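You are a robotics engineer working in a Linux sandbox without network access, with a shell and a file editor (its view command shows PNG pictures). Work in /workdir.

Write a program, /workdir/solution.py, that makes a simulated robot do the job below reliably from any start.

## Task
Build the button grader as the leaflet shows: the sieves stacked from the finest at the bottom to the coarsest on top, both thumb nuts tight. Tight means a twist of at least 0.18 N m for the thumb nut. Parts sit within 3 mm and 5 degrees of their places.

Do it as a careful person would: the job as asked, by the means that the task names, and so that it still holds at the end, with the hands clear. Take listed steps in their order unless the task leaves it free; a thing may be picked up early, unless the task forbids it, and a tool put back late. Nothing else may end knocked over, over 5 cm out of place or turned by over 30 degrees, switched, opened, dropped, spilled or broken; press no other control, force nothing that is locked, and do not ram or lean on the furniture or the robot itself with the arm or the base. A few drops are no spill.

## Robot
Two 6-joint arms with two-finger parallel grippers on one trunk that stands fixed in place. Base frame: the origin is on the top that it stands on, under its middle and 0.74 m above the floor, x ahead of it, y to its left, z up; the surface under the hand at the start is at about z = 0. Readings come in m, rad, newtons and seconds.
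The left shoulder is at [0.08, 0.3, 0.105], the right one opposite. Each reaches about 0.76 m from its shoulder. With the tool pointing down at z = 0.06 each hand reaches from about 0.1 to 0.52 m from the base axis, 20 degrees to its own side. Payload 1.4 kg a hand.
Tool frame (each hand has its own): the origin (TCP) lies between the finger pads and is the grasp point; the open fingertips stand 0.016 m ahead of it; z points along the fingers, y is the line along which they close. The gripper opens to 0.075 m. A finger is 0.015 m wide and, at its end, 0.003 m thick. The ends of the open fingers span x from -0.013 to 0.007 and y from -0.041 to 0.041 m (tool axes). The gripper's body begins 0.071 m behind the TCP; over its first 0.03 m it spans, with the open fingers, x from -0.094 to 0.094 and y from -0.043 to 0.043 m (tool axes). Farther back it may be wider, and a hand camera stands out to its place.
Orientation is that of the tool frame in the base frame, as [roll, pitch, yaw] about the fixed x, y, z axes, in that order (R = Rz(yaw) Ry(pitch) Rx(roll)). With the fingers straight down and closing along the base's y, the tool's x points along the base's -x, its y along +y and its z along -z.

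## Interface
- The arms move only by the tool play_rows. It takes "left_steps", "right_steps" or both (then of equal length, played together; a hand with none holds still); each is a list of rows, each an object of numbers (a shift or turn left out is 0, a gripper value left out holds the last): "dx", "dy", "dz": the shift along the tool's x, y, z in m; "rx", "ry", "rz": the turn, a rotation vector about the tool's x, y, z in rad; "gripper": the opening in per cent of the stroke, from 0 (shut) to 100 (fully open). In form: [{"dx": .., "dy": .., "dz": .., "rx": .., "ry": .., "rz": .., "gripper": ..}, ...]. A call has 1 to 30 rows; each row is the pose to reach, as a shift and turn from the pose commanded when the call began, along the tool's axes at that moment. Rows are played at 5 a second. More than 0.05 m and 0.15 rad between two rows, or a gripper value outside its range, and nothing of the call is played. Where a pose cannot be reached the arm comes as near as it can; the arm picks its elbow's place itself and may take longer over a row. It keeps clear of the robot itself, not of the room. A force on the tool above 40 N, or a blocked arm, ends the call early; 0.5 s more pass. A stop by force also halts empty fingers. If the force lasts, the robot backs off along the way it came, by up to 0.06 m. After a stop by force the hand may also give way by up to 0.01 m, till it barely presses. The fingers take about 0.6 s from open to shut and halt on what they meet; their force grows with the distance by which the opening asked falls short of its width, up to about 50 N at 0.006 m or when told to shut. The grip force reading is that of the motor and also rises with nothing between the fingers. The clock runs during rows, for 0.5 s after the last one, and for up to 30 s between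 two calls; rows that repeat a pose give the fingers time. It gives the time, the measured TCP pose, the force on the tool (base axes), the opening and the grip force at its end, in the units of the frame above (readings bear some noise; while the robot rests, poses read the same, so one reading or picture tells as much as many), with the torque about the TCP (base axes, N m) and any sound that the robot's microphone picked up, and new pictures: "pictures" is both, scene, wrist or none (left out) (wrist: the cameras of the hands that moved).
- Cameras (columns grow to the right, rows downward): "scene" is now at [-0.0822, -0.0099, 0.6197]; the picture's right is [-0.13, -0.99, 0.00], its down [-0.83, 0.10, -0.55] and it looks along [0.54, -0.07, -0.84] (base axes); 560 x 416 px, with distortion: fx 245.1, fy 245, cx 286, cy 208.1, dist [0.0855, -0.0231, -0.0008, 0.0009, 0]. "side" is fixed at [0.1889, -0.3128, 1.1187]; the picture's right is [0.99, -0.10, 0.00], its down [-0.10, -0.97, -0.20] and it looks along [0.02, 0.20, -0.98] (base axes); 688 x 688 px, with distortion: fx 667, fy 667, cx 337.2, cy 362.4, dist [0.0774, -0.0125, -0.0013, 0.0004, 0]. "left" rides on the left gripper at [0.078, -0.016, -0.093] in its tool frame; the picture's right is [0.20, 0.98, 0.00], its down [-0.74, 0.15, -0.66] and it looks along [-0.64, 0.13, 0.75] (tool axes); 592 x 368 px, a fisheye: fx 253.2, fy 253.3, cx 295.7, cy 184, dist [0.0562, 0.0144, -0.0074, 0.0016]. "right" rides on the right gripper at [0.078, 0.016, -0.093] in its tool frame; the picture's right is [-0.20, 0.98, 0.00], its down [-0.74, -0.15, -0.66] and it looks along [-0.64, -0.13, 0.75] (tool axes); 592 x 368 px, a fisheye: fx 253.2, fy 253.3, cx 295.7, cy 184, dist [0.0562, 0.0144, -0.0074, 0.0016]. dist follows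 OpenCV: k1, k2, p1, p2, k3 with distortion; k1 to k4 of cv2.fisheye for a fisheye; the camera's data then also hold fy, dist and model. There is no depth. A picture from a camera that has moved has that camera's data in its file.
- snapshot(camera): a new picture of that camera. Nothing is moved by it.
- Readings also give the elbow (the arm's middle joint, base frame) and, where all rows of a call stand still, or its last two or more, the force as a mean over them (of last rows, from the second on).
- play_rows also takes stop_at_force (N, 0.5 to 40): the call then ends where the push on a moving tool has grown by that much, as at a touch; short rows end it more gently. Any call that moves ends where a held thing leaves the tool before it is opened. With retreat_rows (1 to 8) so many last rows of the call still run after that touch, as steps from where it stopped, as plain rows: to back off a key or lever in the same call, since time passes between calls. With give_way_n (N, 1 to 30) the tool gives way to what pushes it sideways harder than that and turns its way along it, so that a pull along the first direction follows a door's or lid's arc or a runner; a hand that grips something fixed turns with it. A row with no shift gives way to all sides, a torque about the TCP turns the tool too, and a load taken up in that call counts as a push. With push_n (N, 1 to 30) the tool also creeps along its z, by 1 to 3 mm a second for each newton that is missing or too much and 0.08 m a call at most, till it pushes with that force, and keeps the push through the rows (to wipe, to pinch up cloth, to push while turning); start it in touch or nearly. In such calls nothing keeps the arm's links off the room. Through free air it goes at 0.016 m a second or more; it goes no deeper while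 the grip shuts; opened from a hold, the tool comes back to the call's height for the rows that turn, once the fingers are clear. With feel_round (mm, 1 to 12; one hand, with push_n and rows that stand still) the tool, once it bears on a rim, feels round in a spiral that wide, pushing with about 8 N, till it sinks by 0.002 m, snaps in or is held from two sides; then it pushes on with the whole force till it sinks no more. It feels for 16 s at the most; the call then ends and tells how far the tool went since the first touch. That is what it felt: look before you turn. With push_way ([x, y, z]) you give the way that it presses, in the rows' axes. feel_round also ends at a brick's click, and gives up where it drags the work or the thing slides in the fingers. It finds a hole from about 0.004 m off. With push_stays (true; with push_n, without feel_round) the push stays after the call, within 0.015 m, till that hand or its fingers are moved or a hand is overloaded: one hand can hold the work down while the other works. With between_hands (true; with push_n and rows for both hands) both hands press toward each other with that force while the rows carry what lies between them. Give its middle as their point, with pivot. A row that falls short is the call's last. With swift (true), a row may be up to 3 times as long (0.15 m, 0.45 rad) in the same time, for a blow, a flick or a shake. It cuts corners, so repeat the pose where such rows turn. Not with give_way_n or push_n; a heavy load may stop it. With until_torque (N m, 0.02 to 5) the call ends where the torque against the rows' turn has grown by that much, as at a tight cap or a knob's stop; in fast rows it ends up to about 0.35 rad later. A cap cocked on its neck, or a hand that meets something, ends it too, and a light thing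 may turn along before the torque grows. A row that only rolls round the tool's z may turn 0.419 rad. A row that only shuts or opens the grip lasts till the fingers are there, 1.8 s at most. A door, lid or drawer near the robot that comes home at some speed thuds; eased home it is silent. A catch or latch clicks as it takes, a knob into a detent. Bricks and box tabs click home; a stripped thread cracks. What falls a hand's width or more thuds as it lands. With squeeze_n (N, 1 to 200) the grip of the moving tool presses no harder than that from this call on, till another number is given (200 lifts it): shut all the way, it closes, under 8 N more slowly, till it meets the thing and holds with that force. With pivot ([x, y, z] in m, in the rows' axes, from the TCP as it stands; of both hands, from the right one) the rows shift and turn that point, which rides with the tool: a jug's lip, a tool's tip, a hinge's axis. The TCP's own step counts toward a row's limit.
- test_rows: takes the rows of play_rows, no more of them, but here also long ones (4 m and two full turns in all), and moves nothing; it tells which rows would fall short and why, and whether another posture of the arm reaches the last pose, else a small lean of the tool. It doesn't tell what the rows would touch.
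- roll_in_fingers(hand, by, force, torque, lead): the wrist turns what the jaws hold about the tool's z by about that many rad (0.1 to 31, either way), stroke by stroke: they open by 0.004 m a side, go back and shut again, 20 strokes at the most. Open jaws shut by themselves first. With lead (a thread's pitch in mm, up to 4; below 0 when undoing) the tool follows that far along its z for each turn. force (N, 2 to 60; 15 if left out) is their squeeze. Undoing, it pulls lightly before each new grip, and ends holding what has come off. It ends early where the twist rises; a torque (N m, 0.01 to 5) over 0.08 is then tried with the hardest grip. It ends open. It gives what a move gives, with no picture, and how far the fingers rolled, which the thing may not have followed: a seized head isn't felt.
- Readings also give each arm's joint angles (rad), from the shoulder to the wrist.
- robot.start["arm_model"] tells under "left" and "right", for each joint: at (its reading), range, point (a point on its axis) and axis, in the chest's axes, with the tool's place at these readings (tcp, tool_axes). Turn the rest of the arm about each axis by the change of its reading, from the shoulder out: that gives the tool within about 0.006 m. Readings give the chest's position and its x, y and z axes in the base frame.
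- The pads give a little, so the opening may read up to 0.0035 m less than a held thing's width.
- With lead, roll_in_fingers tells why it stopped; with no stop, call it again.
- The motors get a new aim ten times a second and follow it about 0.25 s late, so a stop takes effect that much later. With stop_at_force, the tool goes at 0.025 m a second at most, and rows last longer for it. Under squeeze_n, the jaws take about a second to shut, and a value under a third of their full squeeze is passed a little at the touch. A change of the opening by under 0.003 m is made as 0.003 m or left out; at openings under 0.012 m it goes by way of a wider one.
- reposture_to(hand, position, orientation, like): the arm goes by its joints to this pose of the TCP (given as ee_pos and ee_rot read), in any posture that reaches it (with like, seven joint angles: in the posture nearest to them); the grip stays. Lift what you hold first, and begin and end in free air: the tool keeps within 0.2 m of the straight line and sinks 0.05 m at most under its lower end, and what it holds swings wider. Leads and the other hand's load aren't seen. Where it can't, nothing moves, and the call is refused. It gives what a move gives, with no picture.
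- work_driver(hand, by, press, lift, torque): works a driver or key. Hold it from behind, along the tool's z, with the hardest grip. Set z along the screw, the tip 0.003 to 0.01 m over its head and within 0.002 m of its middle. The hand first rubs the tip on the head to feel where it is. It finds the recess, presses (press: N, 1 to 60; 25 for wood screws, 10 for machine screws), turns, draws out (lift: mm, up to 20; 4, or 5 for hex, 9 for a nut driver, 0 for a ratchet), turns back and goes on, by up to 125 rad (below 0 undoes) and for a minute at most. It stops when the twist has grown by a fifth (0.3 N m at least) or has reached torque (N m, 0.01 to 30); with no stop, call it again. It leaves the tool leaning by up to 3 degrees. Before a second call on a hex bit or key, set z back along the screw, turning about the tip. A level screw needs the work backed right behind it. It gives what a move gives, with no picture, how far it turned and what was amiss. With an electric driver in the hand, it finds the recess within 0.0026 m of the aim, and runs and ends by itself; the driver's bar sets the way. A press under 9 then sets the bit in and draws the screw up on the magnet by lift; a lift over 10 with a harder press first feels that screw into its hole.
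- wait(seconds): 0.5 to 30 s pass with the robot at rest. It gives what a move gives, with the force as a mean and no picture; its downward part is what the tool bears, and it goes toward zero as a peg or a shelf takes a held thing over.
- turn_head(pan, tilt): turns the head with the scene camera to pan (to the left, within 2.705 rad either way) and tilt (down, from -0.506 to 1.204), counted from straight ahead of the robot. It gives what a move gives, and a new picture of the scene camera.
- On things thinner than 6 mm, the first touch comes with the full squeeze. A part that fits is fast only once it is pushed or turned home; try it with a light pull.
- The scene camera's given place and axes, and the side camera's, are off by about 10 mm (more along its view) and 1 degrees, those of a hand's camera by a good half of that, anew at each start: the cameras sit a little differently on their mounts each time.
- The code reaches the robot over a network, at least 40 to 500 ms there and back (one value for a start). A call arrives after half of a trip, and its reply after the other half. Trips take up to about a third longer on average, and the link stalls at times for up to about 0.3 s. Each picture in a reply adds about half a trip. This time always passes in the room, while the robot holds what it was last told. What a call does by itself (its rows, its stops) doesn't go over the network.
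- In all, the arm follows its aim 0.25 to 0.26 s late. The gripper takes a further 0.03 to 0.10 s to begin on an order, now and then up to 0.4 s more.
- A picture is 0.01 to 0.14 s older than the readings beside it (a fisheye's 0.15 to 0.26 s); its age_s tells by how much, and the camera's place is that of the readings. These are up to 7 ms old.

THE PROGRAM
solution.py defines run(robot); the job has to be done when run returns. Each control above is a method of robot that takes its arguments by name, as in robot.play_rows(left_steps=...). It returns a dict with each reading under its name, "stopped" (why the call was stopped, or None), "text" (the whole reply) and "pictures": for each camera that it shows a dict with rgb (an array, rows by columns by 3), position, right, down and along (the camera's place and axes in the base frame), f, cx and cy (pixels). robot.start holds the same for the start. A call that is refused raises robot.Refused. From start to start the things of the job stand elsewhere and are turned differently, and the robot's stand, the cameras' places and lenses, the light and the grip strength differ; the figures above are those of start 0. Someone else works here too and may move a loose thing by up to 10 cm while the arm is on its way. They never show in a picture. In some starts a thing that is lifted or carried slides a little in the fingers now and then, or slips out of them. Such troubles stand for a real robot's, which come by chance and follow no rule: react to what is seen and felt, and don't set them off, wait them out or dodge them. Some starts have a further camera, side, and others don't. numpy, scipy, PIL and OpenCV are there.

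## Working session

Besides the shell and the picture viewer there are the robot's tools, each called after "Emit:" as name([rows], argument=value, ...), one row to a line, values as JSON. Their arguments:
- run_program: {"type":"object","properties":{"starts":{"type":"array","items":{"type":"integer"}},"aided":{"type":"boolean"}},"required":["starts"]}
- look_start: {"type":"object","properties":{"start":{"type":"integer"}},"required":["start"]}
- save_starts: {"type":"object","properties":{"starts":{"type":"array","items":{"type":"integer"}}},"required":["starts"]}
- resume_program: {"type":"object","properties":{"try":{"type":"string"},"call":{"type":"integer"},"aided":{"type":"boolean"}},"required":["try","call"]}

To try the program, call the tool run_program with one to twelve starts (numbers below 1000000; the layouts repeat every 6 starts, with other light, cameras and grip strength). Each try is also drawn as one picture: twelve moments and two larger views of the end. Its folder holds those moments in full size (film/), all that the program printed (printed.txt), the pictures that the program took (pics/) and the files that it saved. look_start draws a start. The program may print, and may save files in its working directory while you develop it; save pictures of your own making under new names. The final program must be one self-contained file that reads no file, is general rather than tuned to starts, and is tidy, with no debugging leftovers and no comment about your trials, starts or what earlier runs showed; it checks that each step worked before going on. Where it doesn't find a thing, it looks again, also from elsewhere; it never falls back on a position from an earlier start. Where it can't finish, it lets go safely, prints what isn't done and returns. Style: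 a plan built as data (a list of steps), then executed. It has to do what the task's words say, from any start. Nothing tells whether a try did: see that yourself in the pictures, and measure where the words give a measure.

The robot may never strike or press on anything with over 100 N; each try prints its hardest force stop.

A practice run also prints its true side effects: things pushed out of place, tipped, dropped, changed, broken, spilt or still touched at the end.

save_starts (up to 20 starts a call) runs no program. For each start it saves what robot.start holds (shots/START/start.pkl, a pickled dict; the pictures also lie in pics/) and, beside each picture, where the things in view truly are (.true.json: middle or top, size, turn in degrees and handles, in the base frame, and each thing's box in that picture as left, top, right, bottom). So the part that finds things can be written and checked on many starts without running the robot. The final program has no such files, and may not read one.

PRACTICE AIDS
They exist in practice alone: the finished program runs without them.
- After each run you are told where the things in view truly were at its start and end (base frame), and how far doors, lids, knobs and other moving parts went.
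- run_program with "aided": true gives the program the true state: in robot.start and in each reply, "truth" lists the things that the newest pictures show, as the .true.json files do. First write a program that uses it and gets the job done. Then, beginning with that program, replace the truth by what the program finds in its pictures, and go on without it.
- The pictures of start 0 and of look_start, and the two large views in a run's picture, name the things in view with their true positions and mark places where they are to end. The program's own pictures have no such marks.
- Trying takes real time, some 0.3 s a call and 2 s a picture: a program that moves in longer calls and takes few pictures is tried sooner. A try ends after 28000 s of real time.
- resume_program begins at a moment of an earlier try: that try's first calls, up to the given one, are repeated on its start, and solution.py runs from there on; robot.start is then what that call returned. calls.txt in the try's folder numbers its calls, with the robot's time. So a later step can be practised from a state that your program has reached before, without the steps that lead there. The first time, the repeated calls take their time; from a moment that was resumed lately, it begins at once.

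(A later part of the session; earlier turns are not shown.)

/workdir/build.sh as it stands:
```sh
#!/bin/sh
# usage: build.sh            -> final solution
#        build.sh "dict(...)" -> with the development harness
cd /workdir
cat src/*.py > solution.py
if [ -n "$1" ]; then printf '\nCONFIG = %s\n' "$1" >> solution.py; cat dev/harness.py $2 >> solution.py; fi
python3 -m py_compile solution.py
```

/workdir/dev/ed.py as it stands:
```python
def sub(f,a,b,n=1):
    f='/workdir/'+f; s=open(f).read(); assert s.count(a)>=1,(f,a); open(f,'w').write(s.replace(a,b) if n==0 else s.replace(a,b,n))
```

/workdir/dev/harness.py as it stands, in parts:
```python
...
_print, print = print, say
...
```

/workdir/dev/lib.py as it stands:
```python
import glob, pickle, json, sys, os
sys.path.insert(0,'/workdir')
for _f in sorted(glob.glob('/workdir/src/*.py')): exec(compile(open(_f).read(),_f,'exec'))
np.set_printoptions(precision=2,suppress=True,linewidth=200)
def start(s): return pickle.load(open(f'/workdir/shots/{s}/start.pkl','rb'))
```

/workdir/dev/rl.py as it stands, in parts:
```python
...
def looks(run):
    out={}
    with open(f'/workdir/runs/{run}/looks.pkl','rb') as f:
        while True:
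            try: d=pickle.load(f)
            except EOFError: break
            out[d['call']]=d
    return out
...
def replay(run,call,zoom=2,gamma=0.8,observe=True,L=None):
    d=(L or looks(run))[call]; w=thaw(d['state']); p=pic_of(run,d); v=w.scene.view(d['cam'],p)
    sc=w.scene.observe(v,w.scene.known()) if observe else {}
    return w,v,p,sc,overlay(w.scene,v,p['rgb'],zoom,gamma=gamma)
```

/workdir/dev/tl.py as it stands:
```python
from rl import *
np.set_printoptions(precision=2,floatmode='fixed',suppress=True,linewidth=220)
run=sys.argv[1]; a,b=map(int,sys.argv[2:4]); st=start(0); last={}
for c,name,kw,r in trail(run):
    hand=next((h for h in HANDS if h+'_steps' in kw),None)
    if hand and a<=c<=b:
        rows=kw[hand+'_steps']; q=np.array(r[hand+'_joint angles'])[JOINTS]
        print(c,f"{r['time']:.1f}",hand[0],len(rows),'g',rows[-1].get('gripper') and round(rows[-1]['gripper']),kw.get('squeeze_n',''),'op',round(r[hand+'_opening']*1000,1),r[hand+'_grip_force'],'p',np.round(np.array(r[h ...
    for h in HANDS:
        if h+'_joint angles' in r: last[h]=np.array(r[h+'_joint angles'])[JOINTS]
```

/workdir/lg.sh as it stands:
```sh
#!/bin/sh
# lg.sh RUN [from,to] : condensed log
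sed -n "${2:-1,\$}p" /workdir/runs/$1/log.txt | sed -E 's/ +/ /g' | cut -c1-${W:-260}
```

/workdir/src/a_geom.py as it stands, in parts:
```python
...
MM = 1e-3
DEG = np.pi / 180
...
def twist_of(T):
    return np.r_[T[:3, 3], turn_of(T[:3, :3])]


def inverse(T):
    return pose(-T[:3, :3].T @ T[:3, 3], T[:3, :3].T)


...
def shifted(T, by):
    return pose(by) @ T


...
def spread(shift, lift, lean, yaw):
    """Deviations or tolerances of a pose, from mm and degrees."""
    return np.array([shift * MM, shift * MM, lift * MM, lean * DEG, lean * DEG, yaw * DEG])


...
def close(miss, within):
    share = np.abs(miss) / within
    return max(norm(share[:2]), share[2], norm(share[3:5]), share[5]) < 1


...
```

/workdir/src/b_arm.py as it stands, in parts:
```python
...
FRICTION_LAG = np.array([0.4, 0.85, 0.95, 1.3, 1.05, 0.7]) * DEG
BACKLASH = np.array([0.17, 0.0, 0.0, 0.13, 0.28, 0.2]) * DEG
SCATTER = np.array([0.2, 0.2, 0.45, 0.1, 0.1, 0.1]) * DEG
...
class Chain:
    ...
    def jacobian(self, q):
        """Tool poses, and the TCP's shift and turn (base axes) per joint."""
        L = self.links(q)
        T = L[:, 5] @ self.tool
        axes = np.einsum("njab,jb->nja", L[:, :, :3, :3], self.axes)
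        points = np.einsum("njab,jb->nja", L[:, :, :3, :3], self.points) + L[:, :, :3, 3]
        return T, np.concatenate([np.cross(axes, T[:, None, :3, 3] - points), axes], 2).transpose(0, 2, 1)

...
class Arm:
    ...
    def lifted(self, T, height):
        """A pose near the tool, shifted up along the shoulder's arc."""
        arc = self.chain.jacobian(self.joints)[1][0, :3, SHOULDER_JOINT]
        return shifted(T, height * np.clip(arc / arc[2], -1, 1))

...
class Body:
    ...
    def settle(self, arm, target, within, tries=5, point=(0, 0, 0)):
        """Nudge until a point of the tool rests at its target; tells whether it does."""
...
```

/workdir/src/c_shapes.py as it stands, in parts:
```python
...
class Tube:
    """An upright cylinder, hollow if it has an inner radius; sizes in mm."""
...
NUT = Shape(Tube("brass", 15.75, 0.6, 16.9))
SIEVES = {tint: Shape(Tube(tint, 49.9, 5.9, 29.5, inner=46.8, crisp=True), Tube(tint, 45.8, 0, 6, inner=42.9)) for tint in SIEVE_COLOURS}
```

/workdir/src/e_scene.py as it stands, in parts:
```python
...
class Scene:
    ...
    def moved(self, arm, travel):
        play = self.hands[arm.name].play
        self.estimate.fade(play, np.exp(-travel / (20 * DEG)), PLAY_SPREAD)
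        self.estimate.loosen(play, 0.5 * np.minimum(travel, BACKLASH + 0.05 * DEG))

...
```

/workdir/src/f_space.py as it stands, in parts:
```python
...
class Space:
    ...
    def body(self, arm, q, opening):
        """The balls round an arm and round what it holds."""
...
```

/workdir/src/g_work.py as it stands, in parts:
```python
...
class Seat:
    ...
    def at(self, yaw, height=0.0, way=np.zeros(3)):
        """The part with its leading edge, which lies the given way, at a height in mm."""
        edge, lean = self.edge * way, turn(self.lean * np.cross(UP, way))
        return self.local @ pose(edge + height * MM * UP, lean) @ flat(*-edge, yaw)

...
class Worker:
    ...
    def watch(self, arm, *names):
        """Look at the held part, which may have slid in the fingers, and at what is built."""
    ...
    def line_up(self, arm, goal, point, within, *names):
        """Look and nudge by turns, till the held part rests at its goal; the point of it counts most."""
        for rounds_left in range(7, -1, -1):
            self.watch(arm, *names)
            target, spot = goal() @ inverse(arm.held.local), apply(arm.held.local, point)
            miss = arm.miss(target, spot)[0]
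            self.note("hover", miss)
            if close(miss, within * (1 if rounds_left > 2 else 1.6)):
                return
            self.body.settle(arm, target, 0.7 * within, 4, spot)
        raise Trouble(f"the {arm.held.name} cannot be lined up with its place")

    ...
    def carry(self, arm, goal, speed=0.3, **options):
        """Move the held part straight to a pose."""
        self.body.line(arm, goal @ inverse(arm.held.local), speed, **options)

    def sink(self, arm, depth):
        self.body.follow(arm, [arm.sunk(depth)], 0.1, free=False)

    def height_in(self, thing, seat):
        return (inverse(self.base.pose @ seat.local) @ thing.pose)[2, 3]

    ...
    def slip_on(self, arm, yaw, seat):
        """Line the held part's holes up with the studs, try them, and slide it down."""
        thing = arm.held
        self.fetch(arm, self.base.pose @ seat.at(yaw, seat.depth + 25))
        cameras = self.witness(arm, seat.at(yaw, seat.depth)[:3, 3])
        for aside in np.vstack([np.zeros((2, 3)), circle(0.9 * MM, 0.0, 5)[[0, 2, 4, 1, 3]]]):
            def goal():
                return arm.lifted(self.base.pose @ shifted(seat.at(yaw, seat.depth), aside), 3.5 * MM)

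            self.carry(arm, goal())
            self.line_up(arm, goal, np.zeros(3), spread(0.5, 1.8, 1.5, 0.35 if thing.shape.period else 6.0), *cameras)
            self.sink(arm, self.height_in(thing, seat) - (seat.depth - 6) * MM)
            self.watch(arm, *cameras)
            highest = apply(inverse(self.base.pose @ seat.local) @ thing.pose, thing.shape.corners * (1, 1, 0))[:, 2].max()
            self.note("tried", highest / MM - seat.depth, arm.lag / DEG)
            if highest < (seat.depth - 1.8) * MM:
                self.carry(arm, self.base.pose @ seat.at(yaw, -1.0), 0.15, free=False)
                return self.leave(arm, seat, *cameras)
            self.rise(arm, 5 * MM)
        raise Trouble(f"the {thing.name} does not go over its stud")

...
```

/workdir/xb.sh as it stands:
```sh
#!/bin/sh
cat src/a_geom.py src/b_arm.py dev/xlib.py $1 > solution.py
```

```bash
cd /workdir && python3 - <<'EOF'
import sys; sys.path.insert(0,'dev')
from ed import sub
sub('src/c_shapes.py','Tube(tint, 49.9, 5.9, 29.5','Tube(tint, 49.8, 5.9, 29.5')
sub('src/b_arm.py','[0.17, 0.0, 0.0, 0.13, 0.28, 0.2]','[0.17, 0.0, 0.0, 0.07, 0.18, 0.1]')
sub('src/e_scene.py','0.5 * np.minimum(travel, BACKLASH + 0.05 * DEG)','0.5 * np.minimum(travel, 1.5 * BACKLASH + 0.05 * DEG)')
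f='src/g_work.py'
sub(f,'''        for rounds_left in range(7, -1, -1):''','''        for rounds in range(12):''')
sub(f,'''            if close(miss, within * (1 if rounds_left > 2 else 1.6)):
                return
            self.body.settle(arm, target, 0.7 * within, 4, spot)''','''            if close(miss, within * max(1.0, 0.4 + rounds / 8)):
                return
            self.body.settle(arm, target, 0.8 * within, 2, spot)''')
sub(f,'''            def goal():
                return arm.lifted(self.base.pose @ shifted(seat.at(yaw, seat.depth), aside), 3.5 * MM)

            self.carry(arm, goal())
            self.line_up(arm, goal, np.zeros(3), spread(0.5, 1.8, 1.5, 0.35 if thing.shape.period else 6.0), *cameras)
            self.sink(arm, self.height_in(thing, seat) - (seat.depth - 6) * MM)
            self.watch(arm, *cameras)''','''            def below_tip(by):
                return self.base.pose @ shifted(seat.at(yaw, seat.depth - by), aside)

            def goal():
                return arm.lifted(below_tip(0.5), 4 * MM)

            self.carry(arm, goal())
            self.line_up(arm, goal, np.zeros(3), spread(0.8, 1.8, 1.5, 0.4 if thing.shape.period else 6.0), *cameras)
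            self.sink(arm, self.height_in(thing, seat) - (seat.depth - 3) * MM)
            self.carry(arm, below_tip(9), 0.08, free=False)
            self.watch(arm, *cameras)''')
sub(f,'''            if highest < (seat.depth - 1.8) * MM:''','''            if highest < (seat.depth - 3) * MM:''')
EOF
./build.sh "dict(first=11,resume=({1166:('019_start1',690),1218:('019_start2',688)},0))"
```

```text
(no output)
```

Emit:
resume_program(try="019_start1", call=690, aided=true)

```text
start 1: the program ran to its end; ended at 1858 s after 483 calls; force stops 0; side effects: none; picture: runs/023_start1/film.png
truly, at the start (base frame, m): grader base middle [0.246, -0.065, 0.118], turned -96.0 degrees; catch pan middle [0.212, -0.249, 0.013], turned -85.0 degrees; sieve middle [0.369, 0.258, 0.015], turned -111.0 degrees; sieve middle [0.223, -0.397, 0.015], turned -115.0 degrees; sieve middle [0.206, 0.129, 0.015], turned -90.0 degrees; sieve middle [0.407, -0.262, 0.015], turned -88.0 degrees; sieve middle [0.216, 0.269, 0.015], turned -89.0 degrees; sieve middle [0.368, 0.13, 0.015], turned -72.0 degrees; grader lid middle [0.366, -0.397, 0.014], turned -89.0 degrees; clamp bar middle [0.409, -0.083, 0.007], turned -96.0 degrees; rubber washer middle [0.369, 0.392, 0.005], turned -63.0 degrees; rubber washer middle [0.317, -0.476, 0.005], turned -95.0 degrees; thumb nut middle [0.28, 0.367, 0.009], turned -84.0 degrees; thumb nut middle [0.195, -0.517, 0.009], turned -121.0 degrees; leaflet middle [0.554, 0.213, 0.133], turned -90.0 degrees
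truly, at the end (base frame, m): grader base middle [0.247, -0.065, 0.118], turned -96.0 degrees; catch pan middle [0.247, -0.064, 0.022], turned -46.0 degrees; sieve middle [0.247, -0.063, 0.044], turned 65.0 degrees; sieve middle [0.248, -0.063, 0.068], turned -25.0 degrees; sieve middle [0.248, -0.064, 0.092], turned -107.0 degrees; sieve middle [0.248, -0.064, 0.116], turned -50.0 degrees; sieve middle [0.247, -0.063, 0.14], turned 154.0 degrees; sieve middle [0.247, -0.063, 0.164], turned -97.0 degrees; grader lid middle [0.247, -0.062, 0.187], turned -38.0 degrees; clamp bar middle [0.247, -0.065, 0.21], turned -97.0 degrees; rubber washer middle [0.257, 0.02, 0.222], turned -157.0 degrees; rubber washer middle [0.237, -0.151, 0.222], turned -6.0 degrees; thumb nut middle [0.256, 0.021, 0.243], turned 166.0 degrees; thumb nut middle [0.237, -0.15, 0.243], turned -55.0 degrees; leaflet middle [0.554, 0.213, 0.133], turned -90.0 degrees
[771] Trying to put the bar over the studs: the bar cannot be lined up with its place.
[1173] Trying to tighten the left nut: the left hand cannot reach that far.
[1173] Trying to tighten the left nut: the left hand cannot reach that far.
[1173] Trying to tighten the left nut: the left hand cannot reach that far.
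[1173] Trying to tighten the left nut: the left hand cannot reach that far.
[1173] Trying to tighten the left nut: the left hand cannot reach that far.
[1173] Trying to tighten the left nut: the left hand cannot reach that far.
[1173] Trying to tighten the left nut: the left hand cannot reach that far.
[1173] Not done: tighten the left nut; tighten the right nut; take the hands clear.
[1173] END t=1857 pics=168 cpu=52 real=1121
```

```bash
cd /workdir && W=200 ./lg.sh 023_start1 | grep -v " look " | cut -c1-130
```

```text
[690 0s] STEP 11 put the bar over the studs t=0 pics=0 cpu=0 real=0
[690 0s] chose 4.53 right 140.0 [-28.1 0.0 17.4 0.0 0.0 0.0]
[714 1205s] hover [-0.8 -2.6 0.1 0.6 0.5 1.3]
[719 1211s] hover [ 0.1 -1.6 -0.5 1.4 2.3 0.4]
[724 1216s] hover [ 0.5 -0.0 0.2 2.0 2.6 0.2]
[729 1222s] hover [ 0.6 -0.3 0.4 2.0 2.8 0.1]
[734 1228s] hover [-0.9 1.2 0.7 2.2 3.0 0.5]
[739 1233s] hover [ 0.6 -0.7 0.1 1.8 2.6 0.2]
[744 1239s] hover [-0.1 0.6 0.9 2.3 3.1 0.4]
[749 1244s] hover [ 0.3 -0.5 0.2 1.8 2.8 0.2]
[754 1250s] hover [ 1.5 -1.4 0.2 1.8 2.6 -0.2]
[759 1256s] hover [-0.8 2.2 1.3 2.6 3.1 0.6]
[764 1261s] hover [ 0.7 -1.5 0.2 2.1 3.3 -0.1]
[769 1267s] hover [ 0.2 -0.9 -0.1 1.7 2.7 0.3]
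[771 1271s] Trying to put the bar over the studs: the bar cannot be lined up with its place.
[777 1290s] chose 4.54 right 140.0 [-28.1 0.0 17.4 0.0 0.0 0.0]
[798 1321s] hover [3.8 3.0 3.3 1.0 0.2 0.7]
[803 1327s] hover [-0.9 0.5 0.6 0.6 1.8 0.3]
[808 1333s] hover [ 0.9 -0.2 0.2 0.3 1.4 -0.1]
[813 1338s] hover [-0.8 1.4 0.9 0.8 1.7 0.4]
[818 1344s] hover [ 0.9 -0.6 -0.0 0.4 1.5 -0.1]
[823 1349s] hover [-1.1 1.3 0.7 0.9 2.0 0.4]
[828 1355s] hover [ 0.9 -0.4 0.1 0.6 1.4 -0.1]
[833 1360s] hover [-1.7 -0.0 0.1 0.8 2.1 0.2]
[838 1366s] hover [ 0.4 -0.7 0.1 0.5 1.4 -0.1]
[843 1373s] tried 4.93 [-601.1 -135.7 1938.0 -41.4 -52.5 -62.2]
[848 1378s] hover [-1.1 2.2 0.6 0.5 0.0 0.2]
[853 1384s] hover [ 0.6 -0.3 1.9 0.3 -0.8 -0.1]
[858 1390s] hover [-1.3 1.2 1.4 0.6 -0.3 0.3]
[863 1395s] hover [ 0.3 -0.9 0.3 0.1 -0.6 -0.1]
[867 1399s] hover [-1.1 0.7 0.7 0.4 -0.3 0.2]
[872 1405s] hover [ 1.8 -1.4 -0.2 -0.2 -1.2 -0.3]
[877 1411s] hover [-1.9 0.5 0.4 0.4 -0.2 0.2]
[882 1416s] hover [ 0.3 -0.9 -0.4 0.0 -0.6 -0.1]
[887 1424s] tried 5.79 [ 80.6 -294.9 2037.2 -43.1 101.4 -9.2]
[892 1429s] hover [0.1 2.2 0.9 0.7 0.1 0.2]
[897 1434s] hover [ 0.7 -0.6 -0.7 -0.0 -0.1 -0.2]
[901 1438s] hover [-0.7 0.9 -0.1 0.4 0.1 0.0]
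[905 1442s] hover [ 0.8 -0.7 -1.0 -0.0 -0.2 -0.2]
[909 1447s] hover [-0.8 1.1 0.1 0.5 0.3 0.2]
[914 1452s] hover [ 0.9 -1.0 -1.1 -0.0 -0.1 -0.2]
[918 1456s] hover [-0.6 0.4 -0.6 0.4 0.2 0.1]
[923 1463s] tried -2.52 [-356.3 -723.9 1880.0 -94.0 -77.5 -13.8]
[928 1468s] hover [ 2.5 0.5 1.0 -0.0 -0.8 -0.3]
[933 1474s] hover [-1.9 0.9 0.6 0.2 0.2 0.3]
[938 1479s] hover [ 0.5 -0.4 0.3 -0.1 -0.1 -0.2]
[943 1486s] tried -2.71 [ -431.9 -1065.7 2083.6 -96.7 65.3 29.5]
[948 1491s] hover [ 1.3 0.4 -0.1 0.2 -0.2 0.1]
[952 1496s] hover [-1.2 0.3 -0.5 0.2 0.5 0.1]
[957 1501s] hover [ 0.2 -1.0 -1.2 -0.1 0.1 -0.1]
[962 1507s] hover [-0.7 1.3 1.8 0.7 -0.0 0.3]
[967 1512s] hover [ 1.1 -1.6 -0.5 -0.2 -0.3 -0.4]
[971 1516s] hover [-0.6 0.5 0.2 0.3 0.1 0.0]
[976 1523s] tried -7.98 [-182.1 -968.0 1284.7 -91.1 -54.8 23.6]
[981 1531s] sits [-0.2 -0.5 0.3] 0.79 1.0 0.89
[983 1536s] STEP 12 put the left washer on t=1536 pics=112 cpu=32 real=641
[983 1536s] chose 4.86 left 145.0 [-7.3 0.0 17.0 0.0 0.0 0.0]
[1007 1584s] hover [-0.6 1.5 3.8 0.0 -0.0 0.3]
[1011 1588s] hover [-0.4 -1.2 0.7 -0.4 0.3 -0.1]
[1015 1592s] hover [ 0.8 0.2 0.3 0.0 -0.1 0.1]
[1020 1600s] tried -9.76 [-333.1 -933.4 952.3 -72.3 66.2 -18.4]
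[1025 1606s] sits [ 0.4 -0.9 0.5] 1.26 0.72 0.73
[1027 1612s] STEP 13 put the right washer on t=1612 pics=127 cpu=36 real=740
[1027 1612s] chose 5.01 right 145.0 [-7.3 0.0 17.0 0.0 0.0 0.0]
[1049 1658s] hover [ 0.7 -0.6 -0.9 0.6 0.2 -0.2]
[1054 1664s] hover [-1.6 1.5 -1.4 0.8 0.1 1.5]
[1059 1670s] hover [-0.4 -2.4 0.9 -0.1 -0.7 1.3]
[1064 1676s] hover [-0.1 0.6 0.1 0.7 -0.6 1.6]
[1069 1683s] tried -8.8 [-226.5 -748.3 806.6 -68.2 -57.1 -82.2]
[1074 1690s] sits [ 0.1 -0.0 0.5] 0.89 0.66 0.84
[1076 1696s] STEP 14 start the left nut t=1696 pics=144 cpu=42 real=848
[1076 1696s] chose 5.25 left 140.0 [-8.1 0.0 18.4 0.0 0.0 0.0]
[1100 1737s] hover [-0.6 0.5 3.1 -0.6 0.3 -0.2]
[1104 1742s] hover [-0.3 -0.2 1.8 -0.1 0.4 -0.6]
[1108 1748s] hover [-0.6 1.6 -3.0 1.1 1.0 -0.3]
[1112 1753s] hover [ 0.4 -1.3 0.6 -0.0 0.5 -0.3]
[1116 1758s] hover [-1.2 2.0 -0.6 0.9 0.9 -0.6]
[1119 1761s] hover [0.6 0.2 0.6 0.5 0.5 0.1]
[1123 1770s] started 6.74 1.4
[1126 1774s] sits [-0.2 -0.5 -0.8] 1.39 -0.46 0.94
[1127 1776s] STEP 15 start the right nut t=1776 pics=157 cpu=47 real=980
[1127 1776s] chose 5.56 right 140.0 [-8.1 0.0 18.4 0.0 0.0 0.0]
[1153 1824s] hover [0.7 2.1 1.7 1.2 0.1 0.1]
[1157 1829s] hover [ 1.3 0.1 -0.3 -0.1 -0.7 2.0]
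[1160 1832s] hover [-0.6 -0.6 -0.7 -0.2 -0.2 1.9]
[1164 1838s] hover [-0.0 -0.6 -0.3 -0.5 -0.3 1.8]
[1168 1847s] started 7.21 0.85
[1171 1851s] sits [ 0.1 -1.9 -0.7] 2.11 -0.09 0.94
[1172 1853s] STEP 16 tighten the left nut t=1853 pics=168 cpu=51 real=1117
[1172 1853s] stroke left 35.0 -5.92 -105.92
[1173 1857s] Trying to tighten the left nut: the left hand cannot reach that far.
[1173 1857s] stroke left 35.0 -5.92 -105.92
[1173 1857s] Trying to tighten the left nut: the left hand cannot reach that far.
[1173 1857s] stroke left 35.0 -5.92 -105.92
[1173 1857s] Trying to tighten the left nut: the left hand cannot reach that far.
[1173 1857s] stroke left 35.0 -5.92 -105.92
[1173 1857s] Trying to tighten the left nut: the left hand cannot reach that far.
[1173 1857s] stroke left 35.0 -5.92 -105.92
[1173 1857s] Trying to tighten the left nut: the left hand cannot reach that far.
[1173 1857s] stroke left 35.0 -5.92 -105.92
[1173 1857s] Trying to tighten the left nut: the left hand cannot reach that far.
[1173 1857s] stroke left 35.0 -5.92 -105.92
[1173 1857s] Trying to tighten the left nut: the left hand cannot reach that far.
[1173 1857s] STEP None let go safely t=1857 pics=168 cpu=52 real=1121
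[1173 1857s] Not done: tighten the left nut; tighten the right nut; take the hands clear.
[1173 1857s] END t=1857 pics=168 cpu=52 real=1121
```

```bash
cd /workdir && cat > dev/nd.py <<'EOF'
from rl import *
np.set_printoptions(precision=2,floatmode='fixed',suppress=True,linewidth=240)
run,a,b,hand=sys.argv[1],int(sys.argv[2]),int(sys.argv[3]),sys.argv[4]
L=looks(run); cs=[c for c in sorted(L) if a<=c<=b]; last=None
for c in cs:
    if c+1 in L: continue
    w,v,p,sc,im=replay(run,c,zoom=1,L=L); arm=w.arms[hand]
    q=np.array([arm.motors,arm.slack,arm.play,arm.joints])/DEG
    if last is None: print('q',q[0],'low',arm.chain.low/DEG,'high',arm.chain.high/DEG); print(arm.chain.jacobian(arm.joints)[1][0]*np.r_[[17.45]*3,1,1,1][:,None])
    else: print(c,'dm',q[0]-last[0],'dsl',q[1]-last[1],'dpl',q[2]-last[2],'dheld',twist_of(inverse(loc)@arm.held.local)*np.r_[[1000]*3,[57.3]*3])
    last=q; loc=arm.held.local
EOF
python3 dev/nd.py 023_start1 712 770 right; python3 dev/nd.py 023_start1 890 920 right
```

```text
q [ 38.34 -17.38  91.66  69.94  60.60 -36.47] low [-148.00  -88.00    2.00  -88.00    2.00 -118.00] high [173.00 118.00 175.00  88.00 178.00 118.00]
[[-3.49  2.10 -1.35 -2.98  2.10 -0.76]
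 [ 3.04  1.68 -1.07 -2.37 -1.93  0.11]
 [ 0.00 -4.21 -5.53 -1.66 -0.71 -0.02]
 [ 0.00 -0.62 -0.62 -0.62 -0.66  0.11]
 [ 0.00  0.78  0.78  0.78 -0.53  0.63]
 [ 1.00 -0.00 -0.00 -0.00 -0.53 -0.77]]
719 dm [ 0.68 -0.57  0.09  0.14  1.01 -1.29] dsl [ 0.02  0.00  0.00 -0.12  0.01  0.20] dpl [ 0.24  0.09 -0.09  0.17  0.36  0.02] dheld [-0.10 -0.01  0.13 -0.13 -0.02 -0.05]
724 dm [ 0.10  0.16 -0.21  0.36  0.46 -0.40] dsl [-0.02  0.00  0.00 -0.00 -0.01 -0.02] dpl [ 0.09 -0.05  0.04  0.06  0.10 -0.01] dheld [ 0.01  0.01  0.12 -0.02 -0.05 -0.02]
729 dm [-0.44  0.05  0.09  0.01 -0.46 -0.17] dsl [0.34 0.00 0.00 0.01 0.36 0.02] dpl [ 0.03 -0.03 -0.06 -0.03 -0.11 -0.02] dheld [ 0.05 -0.03 -0.06 -0.21  0.03 -0.02]
734 dm [-0.18 -0.12  0.07 -0.04  0.37  0.02] dsl [-0.04  0.00  0.00  0.04 -0.35 -0.06] dpl [-0.04  0.03 -0.00 -0.02  0.22  0.01] dheld [ 0.08 -0.01 -0.14 -0.06  0.09 -0.02]
739 dm [ 0.26  0.05 -0.06 -0.00 -0.63  0.06] dsl [-0.26  0.00  0.00  0.00  0.35 -0.06] dpl [ 0.06  0.02 -0.00  0.02 -0.35  0.03] dheld [-0.03 -0.07 -0.02 -0.00  0.00 -0.03]
744 dm [ 0.32  0.00  0.02 -0.05  0.87  0.04] dsl [-0.04  0.00  0.00  0.05 -0.29 -0.04] dpl [-0.07 -0.01  0.00  0.00  0.17 -0.02] dheld [ 0.02  0.01  0.02 -0.09  0.02 -0.02]
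749 dm [-0.64 -0.03  0.03  0.07 -0.93 -0.24] dsl [ 0.34  0.00  0.00 -0.07  0.29  0.16] dpl [ 0.01  0.03 -0.02 -0.00 -0.15  0.00] dheld [ 0.00 -0.05 -0.10  0.00  0.02  0.01]
754 dm [ 0.62 -0.08  0.10 -0.12  0.11  0.08] dsl [-0.34  0.00  0.00  0.09 -0.11 -0.08] dpl [ 0.04 -0.00 -0.02 -0.04  0.04 -0.05] dheld [-0.04  0.05  0.02  0.31  0.02  0.05]
759 dm [-0.36  0.06 -0.18  0.35  0.76 -0.09] dsl [ 0.02  0.00  0.00 -0.14 -0.17  0.06] dpl [ 0.02  0.01  0.06  0.08  0.22 -0.03] dheld [ 0.14  0.03 -0.07 -0.30  0.03 -0.05]
764 dm [ 0.52 -0.06  0.12 -0.52 -0.35  0.06] dsl [-0.02  0.00  0.00  0.09  0.24 -0.06] dpl [ 0.05 -0.01 -0.03 -0.00 -0.19  0.00] dheld [-0.15 -0.01  0.11  0.05 -0.03 -0.01]
769 dm [-0.89  0.03 -0.01  0.20 -0.70 -0.06] dsl [ 0.34  0.00  0.00 -0.09  0.04  0.06] dpl [-0.09 -0.00  0.00  0.01 -0.06  0.03] dheld [ 0.01 -0.01 -0.02  0.08  0.03 -0.02]
q [ 36.15 -16.20  91.03  71.33  57.28 -38.56] low [-148.00  -88.00    2.00  -88.00    2.00 -118.00] high [173.00 118.00 175.00  88.00 178.00 118.00]
[[-3.47  2.16 -1.42 -3.07  2.04 -0.76]
 [ 3.08  1.59 -1.04 -2.27 -1.95  0.09]
 [ 0.00 -4.19 -5.43 -1.54 -0.83  0.00]
 [ 0.00 -0.59 -0.59 -0.59 -0.70  0.07]
 [ 0.00  0.80  0.80  0.80 -0.51  0.65]
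 [ 1.00  0.00  0.00  0.00 -0.50 -0.76]]
897 dm [-0.13 -0.07 -0.02 -0.28 -0.80 -0.06] dsl [0.13 0.00 0.00 0.14 0.20 0.06] dpl [ 0.08  0.01 -0.02 -0.09 -0.06 -0.02] dheld [ 0.06  0.01 -0.04  0.11 -0.02  0.00]
901 dm [ 0.03  0.09 -0.13  0.11  0.57 -0.09] dsl [-0.03  0.00  0.00 -0.11 -0.25  0.09] dpl [-0.00 -0.01  0.02  0.07  0.30 -0.03] dheld [ 0.03 -0.01 -0.05  0.07 -0.01  0.03]
905 dm [ 0.21 -0.08  0.01 -0.06 -0.42  0.37] dsl [-0.13  0.00  0.00  0.06  0.36 -0.15] dpl [ 0.06  0.00  0.01 -0.03 -0.36 -0.05] dheld [-0.03  0.05  0.10  0.05 -0.05  0.03]
909 dm [ 0.10 -0.01  0.04 -0.11  0.82  0.03] dsl [ 0.00  0.00  0.00  0.00 -0.30  0.11] dpl [-0.05 -0.00  0.00  0.02  0.28 -0.10] dheld [ 0.11 -0.02 -0.08 -0.06  0.01 -0.01]
914 dm [-0.09 -0.01 -0.04  0.08 -0.85  0.01] dsl [ 0.09  0.00  0.00 -0.08  0.30 -0.01] dpl [-0.01  0.01  0.01  0.02 -0.28  0.04] dheld [-0.10  0.05  0.05  0.01  0.01  0.01]
918 dm [-0.03 -0.00  0.01 -0.09  0.74  0.03] dsl [ 0.03  0.00  0.00  0.09 -0.36 -0.03] dpl [-0.01 -0.01 -0.02 -0.03  0.23 -0.03] dheld [-0.01 -0.02 -0.00  0.04  0.02 -0.03]
```

```bash
cd /workdir && cat dev/lu.py; python3 dev/lu.py 023_start1 826 980 | cut -c1-230
```

```text
from rl import *
np.set_printoptions(precision=1,floatmode='fixed',suppress=True,linewidth=220)
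run=sys.argv[1]; a,b=map(int,sys.argv[2:4]); L=looks(run)
def rel(w,t,seat):
    T=inverse(w.base.pose@seat.local)@t.pose
    return np.r_[T[:3,3]*1000-(0,0,seat.depth),turn_of((T@flat(0,0,0,-yaw_of(T)))[:3,:3])[:2]/DEG,wrap(yaw_of(T),np.pi)/DEG]
for c,d in L.items():
    if not a<=c<=b: continue
    w=thaw(d['state']); arm=[x for x in w.arms.values() if x.held]
    if not arm: continue
    arm=arm[0]; t=arm.held; seat=[s for s in PLAN if len(s)>3 and s[2]==t.name][0][3]
    before=rel(w,t,seat); loc=t.local.copy(); play=arm.play.copy()
    v=w.scene.view(d['cam'],pic_of(run,d)); sc=w.scene.observe(v,w.scene.built())
    tr={x['name']:x for x in d['truth']}; nm={'bar':'clamp bar'}.get(t.name); s=''
    if nm in tr and 'grader base' in tr:
        B=tr['grader base']; o=turn((0,0,-yaw_of(w.base.pose)))@(np.array(tr[nm]['centre'])-B['centre'])*1000; s=f"true {o[:2]} z {tr[nm]['foot_top_z']} yaw {tr[nm]['yaw']-B['yaw']}"
    print(c,d['cam'][0],before,'->',rel(w,t,seat),f"{sc.get(t,0):.2f} {sc.get(w.base,0):.2f}",'dloc',twist_of(inverse(loc)@t.local)[:3]*1000,s)
827 r [-1.5  1.7  3.5 -1.7  0.5 -0.1] -> [-1.6  2.7  3.5 -1.3  0.5  0.1] 0.93 0.88 dloc [-0.1 -0.0 -0.0] true [-1.4  3.9] z [0.241, 0.256] yaw 1.0
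828 l [-1.6  2.7  3.5 -1.3  0.5  0.1] -> [-1.5  2.7  3.4 -1.4  0.4  0.1] 0.80 0.95 dloc [ 0.0 -0.0  0.0] true [-1.4  3.9] z [0.241, 0.256] yaw 1.0
832 r [-1.0  0.8  3.7 -1.9  0.3 -0.1] -> [-1.5  0.1  3.5 -2.0  0.5 -0.2] 0.95 0.77 dloc [0.0 0.1 0.0] true [-2.1  0.8] z [0.24, 0.256] yaw 1.0
833 l [-1.5  0.1  3.5 -2.0  0.5 -0.2] -> [-1.5  0.1  3.4 -2.2  0.6 -0.2] 0.82 0.95 dloc [-0.0 -0.0 -0.0] true [-2.1  0.8] z [0.24, 0.256] yaw 1.0
837 r [-1.5  2.0  2.8 -1.8  0.5  0.1] -> [-1.0  2.2  3.3 -1.3  0.4  0.1] 0.89 0.91 dloc [-0.0 -0.0  0.0] true [-1.3  2.9] z [0.241, 0.256] yaw 1.0
838 l [-1.0  2.2  3.3 -1.3  0.4  0.1] -> [-1.2  2.3  3.4 -1.5  0.4  0.0] 0.81 0.95 dloc [-0.1  0.0  0.1] true [-1.3  2.9] z [0.241, 0.256] yaw 1.0
842 r [ 3.0 -0.6  1.3 -1.2 -1.7  0.0] -> [ 3.5 -1.0  1.7 -1.3 -1.6  0.0] 0.91 0.70 dloc [ 0.1  0.1 -0.1] true [3.0 0.3] z [0.236, 0.257] yaw 1.0
843 l [ 3.5 -1.0  1.7 -1.3 -1.6  0.0] -> [ 3.4 -1.0  1.7 -1.5 -1.6  0.0] 0.87 0.92 dloc [-0.0 -0.0  0.0] true [3.0 0.3] z [0.236, 0.257] yaw 1.0
847 r [-2.8  0.5  3.3  0.1  0.3 -0.0] -> [-3.6  0.3  2.9  0.1  0.5 -0.2] 0.89 0.83 dloc [-0.0 -0.1 -0.1] true [-4.2  1.5] z [0.24, 0.255] yaw 1.0
848 l [-3.6  0.3  2.9  0.1  0.5 -0.2] -> [-3.6  0.3  2.9 -0.1  0.5 -0.2] 0.81 0.96 dloc [-0.0 -0.0 -0.0] true [-4.2  1.5] z [0.24, 0.255] yaw 1.0
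852 r [-1.3  1.0  1.8  0.7  0.5  0.0] -> [-0.9  1.8  1.7  0.9  0.4  0.1] 0.87 0.94 dloc [ 0.2  0.0 -0.0] true [-1.3  2.9] z [0.239, 0.254] yaw 1.0
853 l [-0.9  1.8  1.7  0.9  0.4  0.1] -> [-0.8  1.8  1.6  0.8  0.4  0.1] 0.85 0.91 dloc [ 0.0 -0.0 -0.0] true [-1.3  2.9] z [0.239, 0.254] yaw 1.0
857 r [-1.5  1.2  2.8  0.4  0.4 -0.1] -> [-2.4 -0.1  2.2  0.4  0.6 -0.3] 0.86 0.77 dloc [-0.0 -0.0 -0.0] true [-2.1  0.8] z [0.239, 0.255] yaw 1.0
858 l [-2.4 -0.1  2.2  0.4  0.6 -0.3] -> [-2.3 -0.1  2.1  0.3  0.6 -0.3] 0.82 0.95 dloc [ 0.0 -0.0 -0.0] true [-2.1  0.8] z [0.239, 0.255] yaw 1.0
862 r [-1.5  1.5  2.3  0.6  0.3 -0.1] -> [-0.7  2.2  3.1  0.8  0.2  0.2] 0.87 1.00 dloc [-0.1  0.0 -0.0] true [-1.3  2.9] z [0.24, 0.255] yaw 1.0
863 l [-0.7  2.2  3.1  0.8  0.2  0.2] -> [-0.8  2.2  3.2  0.6  0.1  0.1] 0.90 0.94 dloc [-0.0  0.0  0.1] true [-1.3  2.9] z [0.24, 0.255] yaw 1.0
866 r [-1.4  1.7  3.5  0.4  0.2  0.0] -> [-2.2  0.5  3.0  0.5  0.4 -0.2] 0.91 0.85 dloc [-0.1  0.0 -0.0] true [-2.2  1.8] z [0.24, 0.255] yaw 1.0
867 l [-2.2  0.5  3.0  0.5  0.4 -0.2] -> [-2.0  0.5  2.8  0.3  0.5 -0.2] 0.86 0.94 dloc [ 0.1 -0.1 -0.2] true [-2.2  1.8] z [0.24, 0.255] yaw 1.0
871 r [-1.0  2.9  3.6  0.9  0.1  0.2] -> [-0.7  4.0  3.7  1.4  0.0  0.3] 0.93 1.00 dloc [-0.1  0.0  0.0] true [-0.6  5.0] z [0.241, 0.256] yaw 1.0
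872 l [-0.7  4.0  3.7  1.4  0.0  0.3] -> [-0.6  4.0  3.7  1.2 -0.0  0.3] 0.93 0.94 dloc [0.0 0.0 0.0] true [-0.6  5.0] z [0.241, 0.256] yaw 1.0
876 r [-1.0  0.7  3.4  0.5  0.2 -0.0] -> [-1.8 -0.2  3.0  0.3  0.5 -0.2] 0.89 0.74 dloc [-0.0 -0.0  0.0] true [-2.1  0.8] z [0.24, 0.255] yaw 1.0
877 l [-1.8 -0.2  3.0  0.3  0.5 -0.2] -> [-1.9 -0.2  3.1  0.1  0.4 -0.2] 0.88 0.93 dloc [-0.1  0.0  0.1] true [-2.1  0.8] z [0.24, 0.255] yaw 1.0
881 r [-1.5  1.5  3.7  0.5  0.2  0.0] -> [-1.1  2.5  3.9  0.8  0.2  0.1] 0.86 1.00 dloc [ 0.0  0.0 -0.0] true [-1.3  2.9] z [0.241, 0.256] yaw 1.0
882 l [-1.1  2.5  3.9  0.8  0.2  0.1] -> [-1.1  2.4  3.9  0.6  0.1  0.1] 0.91 0.93 dloc [-0.0  0.0  0.0] true [-1.3  2.9] z [0.241, 0.256] yaw 1.0
886 r [ 3.2 -1.3  1.8 -1.3 -1.8  0.2] -> [ 3.7 -1.6  2.2 -1.2 -1.9  0.3] 0.93 0.70 dloc [-0.1  0.0  0.0] true [ 3.1 -0.7] z [0.236, 0.258] yaw 1.0
887 l [ 3.7 -1.6  2.2 -1.2 -1.9  0.3] -> [ 3.6 -1.6  2.1 -1.3 -1.9  0.3] 0.86 0.93 dloc [-0.0 -0.0 -0.0] true [ 3.1 -0.7] z [0.236, 0.258] yaw 1.0
891 r [-1.4  1.9  3.0 -0.2  0.3  0.0] -> [-2.6  1.4  2.5  0.0  0.7 -0.2] 0.91 0.85 dloc [-0.0 -0.0 -0.0] true [-2.3  2.8] z [0.239, 0.255] yaw 1.0
892 l [-2.6  1.4  2.5  0.0  0.7 -0.2] -> [-2.8  1.4  2.6 -0.1  0.6 -0.2] 0.83 0.93 dloc [-0.1  0.0  0.1] true [-2.3  2.8] z [0.24, 0.255] yaw 1.0
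896 r [-1.2  2.8  4.1  0.1  0.1  0.1] -> [-0.6  2.9  4.3  0.3 -0.0  0.2] 0.86 1.00 dloc [ 0.1  0.0 -0.0] true [-0.5  4.0] z [0.241, 0.256] yaw 1.0
897 l [-0.6  2.9  4.3  0.3 -0.0  0.2] -> [-0.6  2.9  4.2  0.1 -0.0  0.2] 0.90 0.95 dloc [ 0.0 -0.0 -0.0] true [-0.5  4.0] z [0.241, 0.256] yaw 1.0
900 r [-0.8  1.8  4.3 -0.1  0.1  0.1] -> [-1.7  1.2  3.6  0.0  0.4 -0.0] 0.87 0.86 dloc [ 0.1 -0.0 -0.0] true [-2.2  1.8] z [0.241, 0.256] yaw 1.0
901 l [-1.7  1.2  3.6  0.0  0.4 -0.0] -> [-1.7  1.2  3.6 -0.2  0.4 -0.0] 0.89 0.94 dloc [-0.0 -0.0 -0.0] true [-2.2  1.8] z [0.241, 0.256] yaw 1.0
904 r [-1.5  2.0  4.0 -0.0  0.3 -0.1] -> [-0.5  3.1  4.4  0.3  0.1  0.2] 0.91 1.00 dloc [-0.0  0.0  0.0] true [-0.5  4.0] z [0.242, 0.257] yaw 1.0
905 l [-0.5  3.1  4.4  0.3  0.1  0.2] -> [-0.6  3.1  4.5  0.2  0.0  0.2] 0.90 0.93 dloc [-0.0  0.0  0.1] true [-0.5  4.0] z [0.242, 0.257] yaw 1.0
908 r [-1.0  2.1  4.0 -0.1  0.3 -0.0] -> [-1.7  0.9  3.5 -0.2  0.5 -0.2] 0.89 0.87 dloc [ 0.1 -0.0 -0.1] true [-2.2  1.8] z [0.241, 0.256] yaw 1.0
909 l [-1.7  0.9  3.5 -0.2  0.5 -0.2] -> [-1.8  0.9  3.4 -0.4  0.5 -0.2] 0.87 0.95 dloc [-0.0 -0.0 -0.0] true [-2.2  1.8] z [0.241, 0.256] yaw 1.0
913 r [-0.6  2.5  4.4 -0.1  0.1  0.1] -> [-0.3  3.3  4.6  0.3 -0.0  0.2] 0.93 1.00 dloc [-0.0  0.0 -0.0] true [-0.5  4.0] z [0.242, 0.257] yaw 1.0
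914 l [-0.3  3.3  4.6  0.3 -0.0  0.2] -> [-0.3  3.3  4.6  0.1 -0.0  0.2] 0.92 0.90 dloc [-0.1  0.0  0.0] true [-0.5  4.0] z [0.242, 0.257] yaw 1.0
917 r [-1.0  2.4  4.2 -0.1  0.2  0.1] -> [-1.3  1.5  4.1 -0.1  0.3 -0.1] 0.95 0.86 dloc [ 0.1 -0.0 -0.0] true [-1.2  1.9] z [0.241, 0.256] yaw 1.0
918 l [-1.3  1.5  4.1 -0.1  0.3 -0.1] -> [-1.4  1.5  4.1 -0.3  0.3 -0.1] 0.90 0.91 dloc [-0.1 -0.0  0.0] true [-1.2  1.9] z [0.241, 0.256] yaw 1.0
922 r [ 0.7 -0.9 -3.8 -0.6 -0.3 -0.3] -> [ 0.8 -0.6 -3.5 -0.4 -0.4 -0.2] 0.89 0.91 dloc [-0.0  0.0  0.0] true [1.0 0.1] z [0.233, 0.25] yaw 0.0
923 l [ 0.8 -0.6 -3.5 -0.4 -0.4 -0.2] -> [ 0.9 -0.6 -3.5 -0.4 -0.5 -0.2] 0.81 0.96 dloc [0.0 0.0 0.0] true [1.0 0.1] z [0.233, 0.25] yaw 0.0
927 r [-3.0  3.9  2.6  0.5  0.1  0.3] -> [-2.9  4.5  2.6  1.0  0.1  0.3] 0.89 0.95 dloc [ 0.0 -0.0 -0.1] true [-2.6  4.7] z [0.24, 0.255] yaw 1.0
928 l [-2.9  4.5  2.6  1.0  0.1  0.3] -> [-2.9  4.5  2.5  0.8  0.0  0.3] 0.90 0.96 dloc [-0.0 -0.0  0.0] true [-2.5  4.7] z [0.24, 0.255] yaw 1.0
932 r [-2.7  1.1  3.4 -0.0  0.0 -0.2] -> [-3.1  0.3  3.0 -0.0  0.2 -0.3] 0.95 0.88 dloc [0.0 0.0 0.0] true [-3.1  0.7] z [0.24, 0.255] yaw 0.0
933 l [-3.1  0.3  3.0 -0.0  0.2 -0.3] -> [-3.0  0.2  2.9 -0.2  0.2 -0.3] 0.88 0.93 dloc [ 0.1 -0.0 -0.1] true [-3.1  0.7] z [0.24, 0.255] yaw 0.0
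937 r [-2.1  2.3  3.3  0.2 -0.1  0.1] -> [-2.1  2.9  3.3  0.3 -0.1  0.2] 0.87 0.89 dloc [-0.1  0.1  0.1] true [-2.4  3.7] z [0.24, 0.255] yaw 1.0
938 l [-2.1  2.9  3.3  0.3 -0.1  0.2] -> [-2.1  2.8  3.2  0.1 -0.1  0.2] 0.91 0.96 dloc [-0.0 -0.0 -0.0] true [-2.4  3.7] z [0.24, 0.255] yaw 1.0
942 r [ 0.6  0.1 -3.8 -0.2 -0.5 -0.0] -> [ 0.3 -0.9 -3.7 -0.2 -0.4 -0.1] 0.89 0.84 dloc [ 0.0 -0.0  0.0] true [0.0 0.0] z [0.233, 0.249] yaw 1.0
943 l [ 0.3 -0.9 -3.7 -0.2 -0.4 -0.1] -> [ 0.2 -0.9 -3.6 -0.4 -0.5 -0.2] 0.82 0.94 dloc [-0.0 -0.0  0.0] true [0.0 0.0] z [0.233, 0.249] yaw 0.0
947 r [-1.9  1.3  3.4  0.1  0.2 -0.2] -> [-1.9  2.3  3.4  0.3  0.3 -0.1] 0.87 1.00 dloc [ 0.0 -0.0 -0.0] true [-2.3  2.8] z [0.241, 0.255] yaw 0.0
948 l [-1.9  2.3  3.4  0.3  0.3 -0.1] -> [-2.0  2.4  3.6  0.1  0.2 -0.1] 0.91 0.95 dloc [-0.1  0.0  0.1] true [-2.3  2.8] z [0.241, 0.255] yaw 1.0
951 r [-1.8  1.2  4.4 -0.3  0.1  0.0] -> [-2.0  0.1  4.2 -0.3  0.2 -0.1] 0.91 0.69 dloc [ 0.1 -0.0 -0.0] true [-2.1  0.8] z [0.242, 0.256] yaw 1.0
952 l [-2.0  0.1  4.2 -0.3  0.2 -0.1] -> [-1.8  0.0  4.0 -0.5  0.2 -0.1] 0.89 0.93 dloc [ 0.1 -0.0 -0.1] true [-2.1  0.8] z [0.242, 0.256] yaw 1.0
956 r [-1.4  0.8  4.6 -0.3 -0.0 -0.1] -> [-1.0  1.8  4.7  0.1 -0.1  0.1] 0.89 0.95 dloc [ 0.0  0.0 -0.0] true [-1.2  1.9] z [0.242, 0.257] yaw 1.0
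957 l [-1.0  1.8  4.7  0.1 -0.1  0.1] -> [-1.0  1.8  4.7 -0.1 -0.1  0.1] 0.88 0.95 dloc [ 0.0 -0.0 -0.0] true [-1.2  1.9] z [0.242, 0.257] yaw 1.0
961 r [-1.1  1.0  2.1  0.2  0.4 -0.0] -> [-1.9 -0.6  1.6  0.1  0.7 -0.3] 0.86 0.79 dloc [-0.0  0.0  0.0] true [-2.0 -0.2] z [0.238, 0.254] yaw 0.0
962 l [-1.9 -0.6  1.6  0.1  0.7 -0.3] -> [-2.1 -0.5  1.7 -0.1  0.7 -0.3] 0.82 0.96 dloc [-0.1  0.0  0.1] true [-2.0 -0.2] z [0.238, 0.254] yaw 0.0
966 r [-0.9  1.0  3.6  0.0  0.1  0.2] -> [-0.1  2.5  3.9  0.5 -0.1  0.4] 0.89 1.00 dloc [ 0.0  0.0 -0.0] true [-0.3  3.0] z [0.241, 0.256] yaw 1.0
967 l [-0.1  2.5  3.9  0.5 -0.1  0.4] -> [-0.2  2.5  4.0  0.3 -0.2  0.4] 0.90 0.95 dloc [-0.1  0.0  0.1] true [-0.3  3.0] z [0.241, 0.256] yaw 1.0
970 r [-1.1  1.4  3.7  0.0  0.1  0.1] -> [-1.6  0.3  3.2 -0.0  0.3 -0.0] 0.96 0.77 dloc [ 0.1 -0.0 -0.1] true [-2.1  0.8] z [0.241, 0.255] yaw 1.0
971 l [-1.6  0.3  3.2 -0.0  0.3 -0.0] -> [-1.8  0.3  3.3 -0.2  0.3 -0.0] 0.90 0.95 dloc [-0.1  0.0  0.0] true [-2.1  0.8] z [0.241, 0.255] yaw 1.0
975 r [-0.1 -1.1 -7.9  0.3 -0.0 -0.3] -> [ 0.2 -0.9 -7.9  0.3 -0.1 -0.3] 0.86 0.86 dloc [ 0.2 -0.0 -0.0] true [ 0.1 -1.0] z [0.229, 0.244] yaw 0.0
976 l [ 0.2 -0.9 -7.9  0.3 -0.1 -0.3] -> [ 0.4 -1.0 -8.1  0.2 -0.0 -0.3] 0.80 0.93 dloc [ 0.1 -0.0 -0.1] true [ 0.1 -1.0] z [0.229, 0.244] yaw 0.0
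```

```bash
cd /workdir && for r in "839 841" "883 885" "919 921" "939 941" "972 974" "977 978" "1016 1018" "1065 1067" "1120 1122" "1165 1167"; do python3 dev/tl.py 023_start1 $r | cut -c1-170; echo; done
```

```text
839 1369.3 r 5 g None  op 26.9 59.8 p [237.1, -85.5, 267.7] F [-3.9, -1.4, -0.9] T -0.1 dq [-0.11  1.03  0.17 -0.29 -0.17 -0.11] 
840 1371.7 r 8 g None  op 26.9 59.7 p [238.5, -85.5, 269.9] F [2.6, 2.5, 10.0] T -0.16 dq [-1.20 -1.72  2.01 -2.52 -1.83 -0.17] 

883 1419.6 r 6 g None  op 26.9 59.8 p [238.1, -84.9, 267.4] F [-4.1, -2.2, -4.0] T -0.01 dq [ 0.11  1.20  0.06 -0.40 -0.17  0.00] 
884 1422.5 r 10 g None  op 26.9 60.4 p [239.5, -85.6, 270.1] F [3.0, 0.4, 8.6] T 0.02 dq [-0.11 -2.92  2.92 -3.61  0.17  0.11] 

919 1459.4 r 6 g None  op 26.9 59.6 p [239.5, -85.5, 267.3] F [-5.3, -2.7, -5.4] T 0.0 dq [ 0.11  1.32  0.06 -0.29  0.11  0.00] 
920 1462.1 r 10 g None  op 26.9 59.7 p [238.4, -86.9, 265.3] F [3.1, 1.5, 7.0] T -0.13 dq [-0.52 -2.41  3.09 -2.69 -0.69  0.29] 

939 1482.3 r 5 g None  op 26.9 60.2 p [236.3, -86.8, 267.7] F [-4.2, -2.6, -1.5] T -0.04 dq [ 0.06  0.86  0.17 -0.17  0.00  0.00] 
940 1484.9 r 9 g None  op 26.9 60.3 p [239.2, -88.1, 265.1] F [2.2, 2.7, 5.4] T 0.01 dq [-0.46 -1.38  2.23 -2.41  0.23  0.17] 

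972 1519.2 r 5 g None  op 26.9 59.7 p [241.2, -87.2, 265.3] F [-3.5, -0.7, -3.9] T -0.06 dq [ 0.00  1.38  0.17 -0.11  0.00 -0.11] 
973 1521.8 r 9 g None  op 26.9 60.1 p [239.2, -87.6, 261.2] F [4.1, 2.3, 5.6] T 0.01 dq [-0.40 -2.06  3.38 -2.69 -0.69  0.52] 

977 1527.2 r 11 g None  op 26.9 60.0 p [238.0, -86.9, 234.5] F [4.3, 1.3, 5.5] T -0.13 dq [ 0.40 -2.64  8.31 -5.96  0.17 -0.11] 
978 1529.3 r 6 g 47 200 op 35.0 0.0 p [237.7, -86.6, 234.5] F [0.7, 0.9, 0.1] T 0.0 dq [0.11 0.00 0.00 0.00 0.00 0.11] 

1016 1595.5 l 5 g None  op 21.0 7.9 p [255.9, 29.7, 255.0] F [-2.2, 1.9, -2.6] T -0.03 dq [0.17 0.80 0.00 0.00 0.00 0.00] 
1017 1598.3 l 10 g None  op 21.7 12.9 p [259.3, 31.0, 246.5] F [3.9, -5.6, 7.6] T 0.07 dq [-0.34 -1.49  3.90 -3.21  0.29 -0.52] 

1065 1679.0 r 6 g None  op 21.0 9.6 p [232.5, -151.9, 260.7] F [-3.5, -0.1, -2.9] T -0.03 dq [ 0.06  2.06  0.29  0.00 -0.11  0.00] 
1066 1681.9 r 11 g None  op 22.0 7.6 p [231.0, -153.1, 257.5] F [1.8, 2.7, 6.0] T -0.13 dq [-0.86 -3.27  3.90 -3.09 -1.38 -1.26] 

1120 1763.5 l 4 g None  op 31.1 59.8 p [248.9, 27.2, 258.6] F [-1.5, 3.6, -3.4] T -0.03 dq [0.00 0.63 0.00 0.00 0.00 0.00] 
1121 1768.5 l 21 g None  op 31.1 59.6 p [258.1, 30.6, 254.7] F [-5.4, 3.1, -10.2] T 0.13 dq [-15.47  -2.12   3.78  -4.70 -43.32 -62.40] 

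1165 1840.4 r 6 g None  op 31.1 60.0 p [232.1, -150.2, 263.3] F [-2.9, -1.5, -1.6] T -0.07 dq [ 0.06  1.60  0.17  0.00  0.29 -0.11] 
1166 1845.4 r 21 g None  op 31.1 60.2 p [224.7, -143.1, 260.0] F [-1.1, -4.4, -1.9] T 0.18 dq [25.21 -1.32  0.97 -0.52 48.30 71.10] 
```

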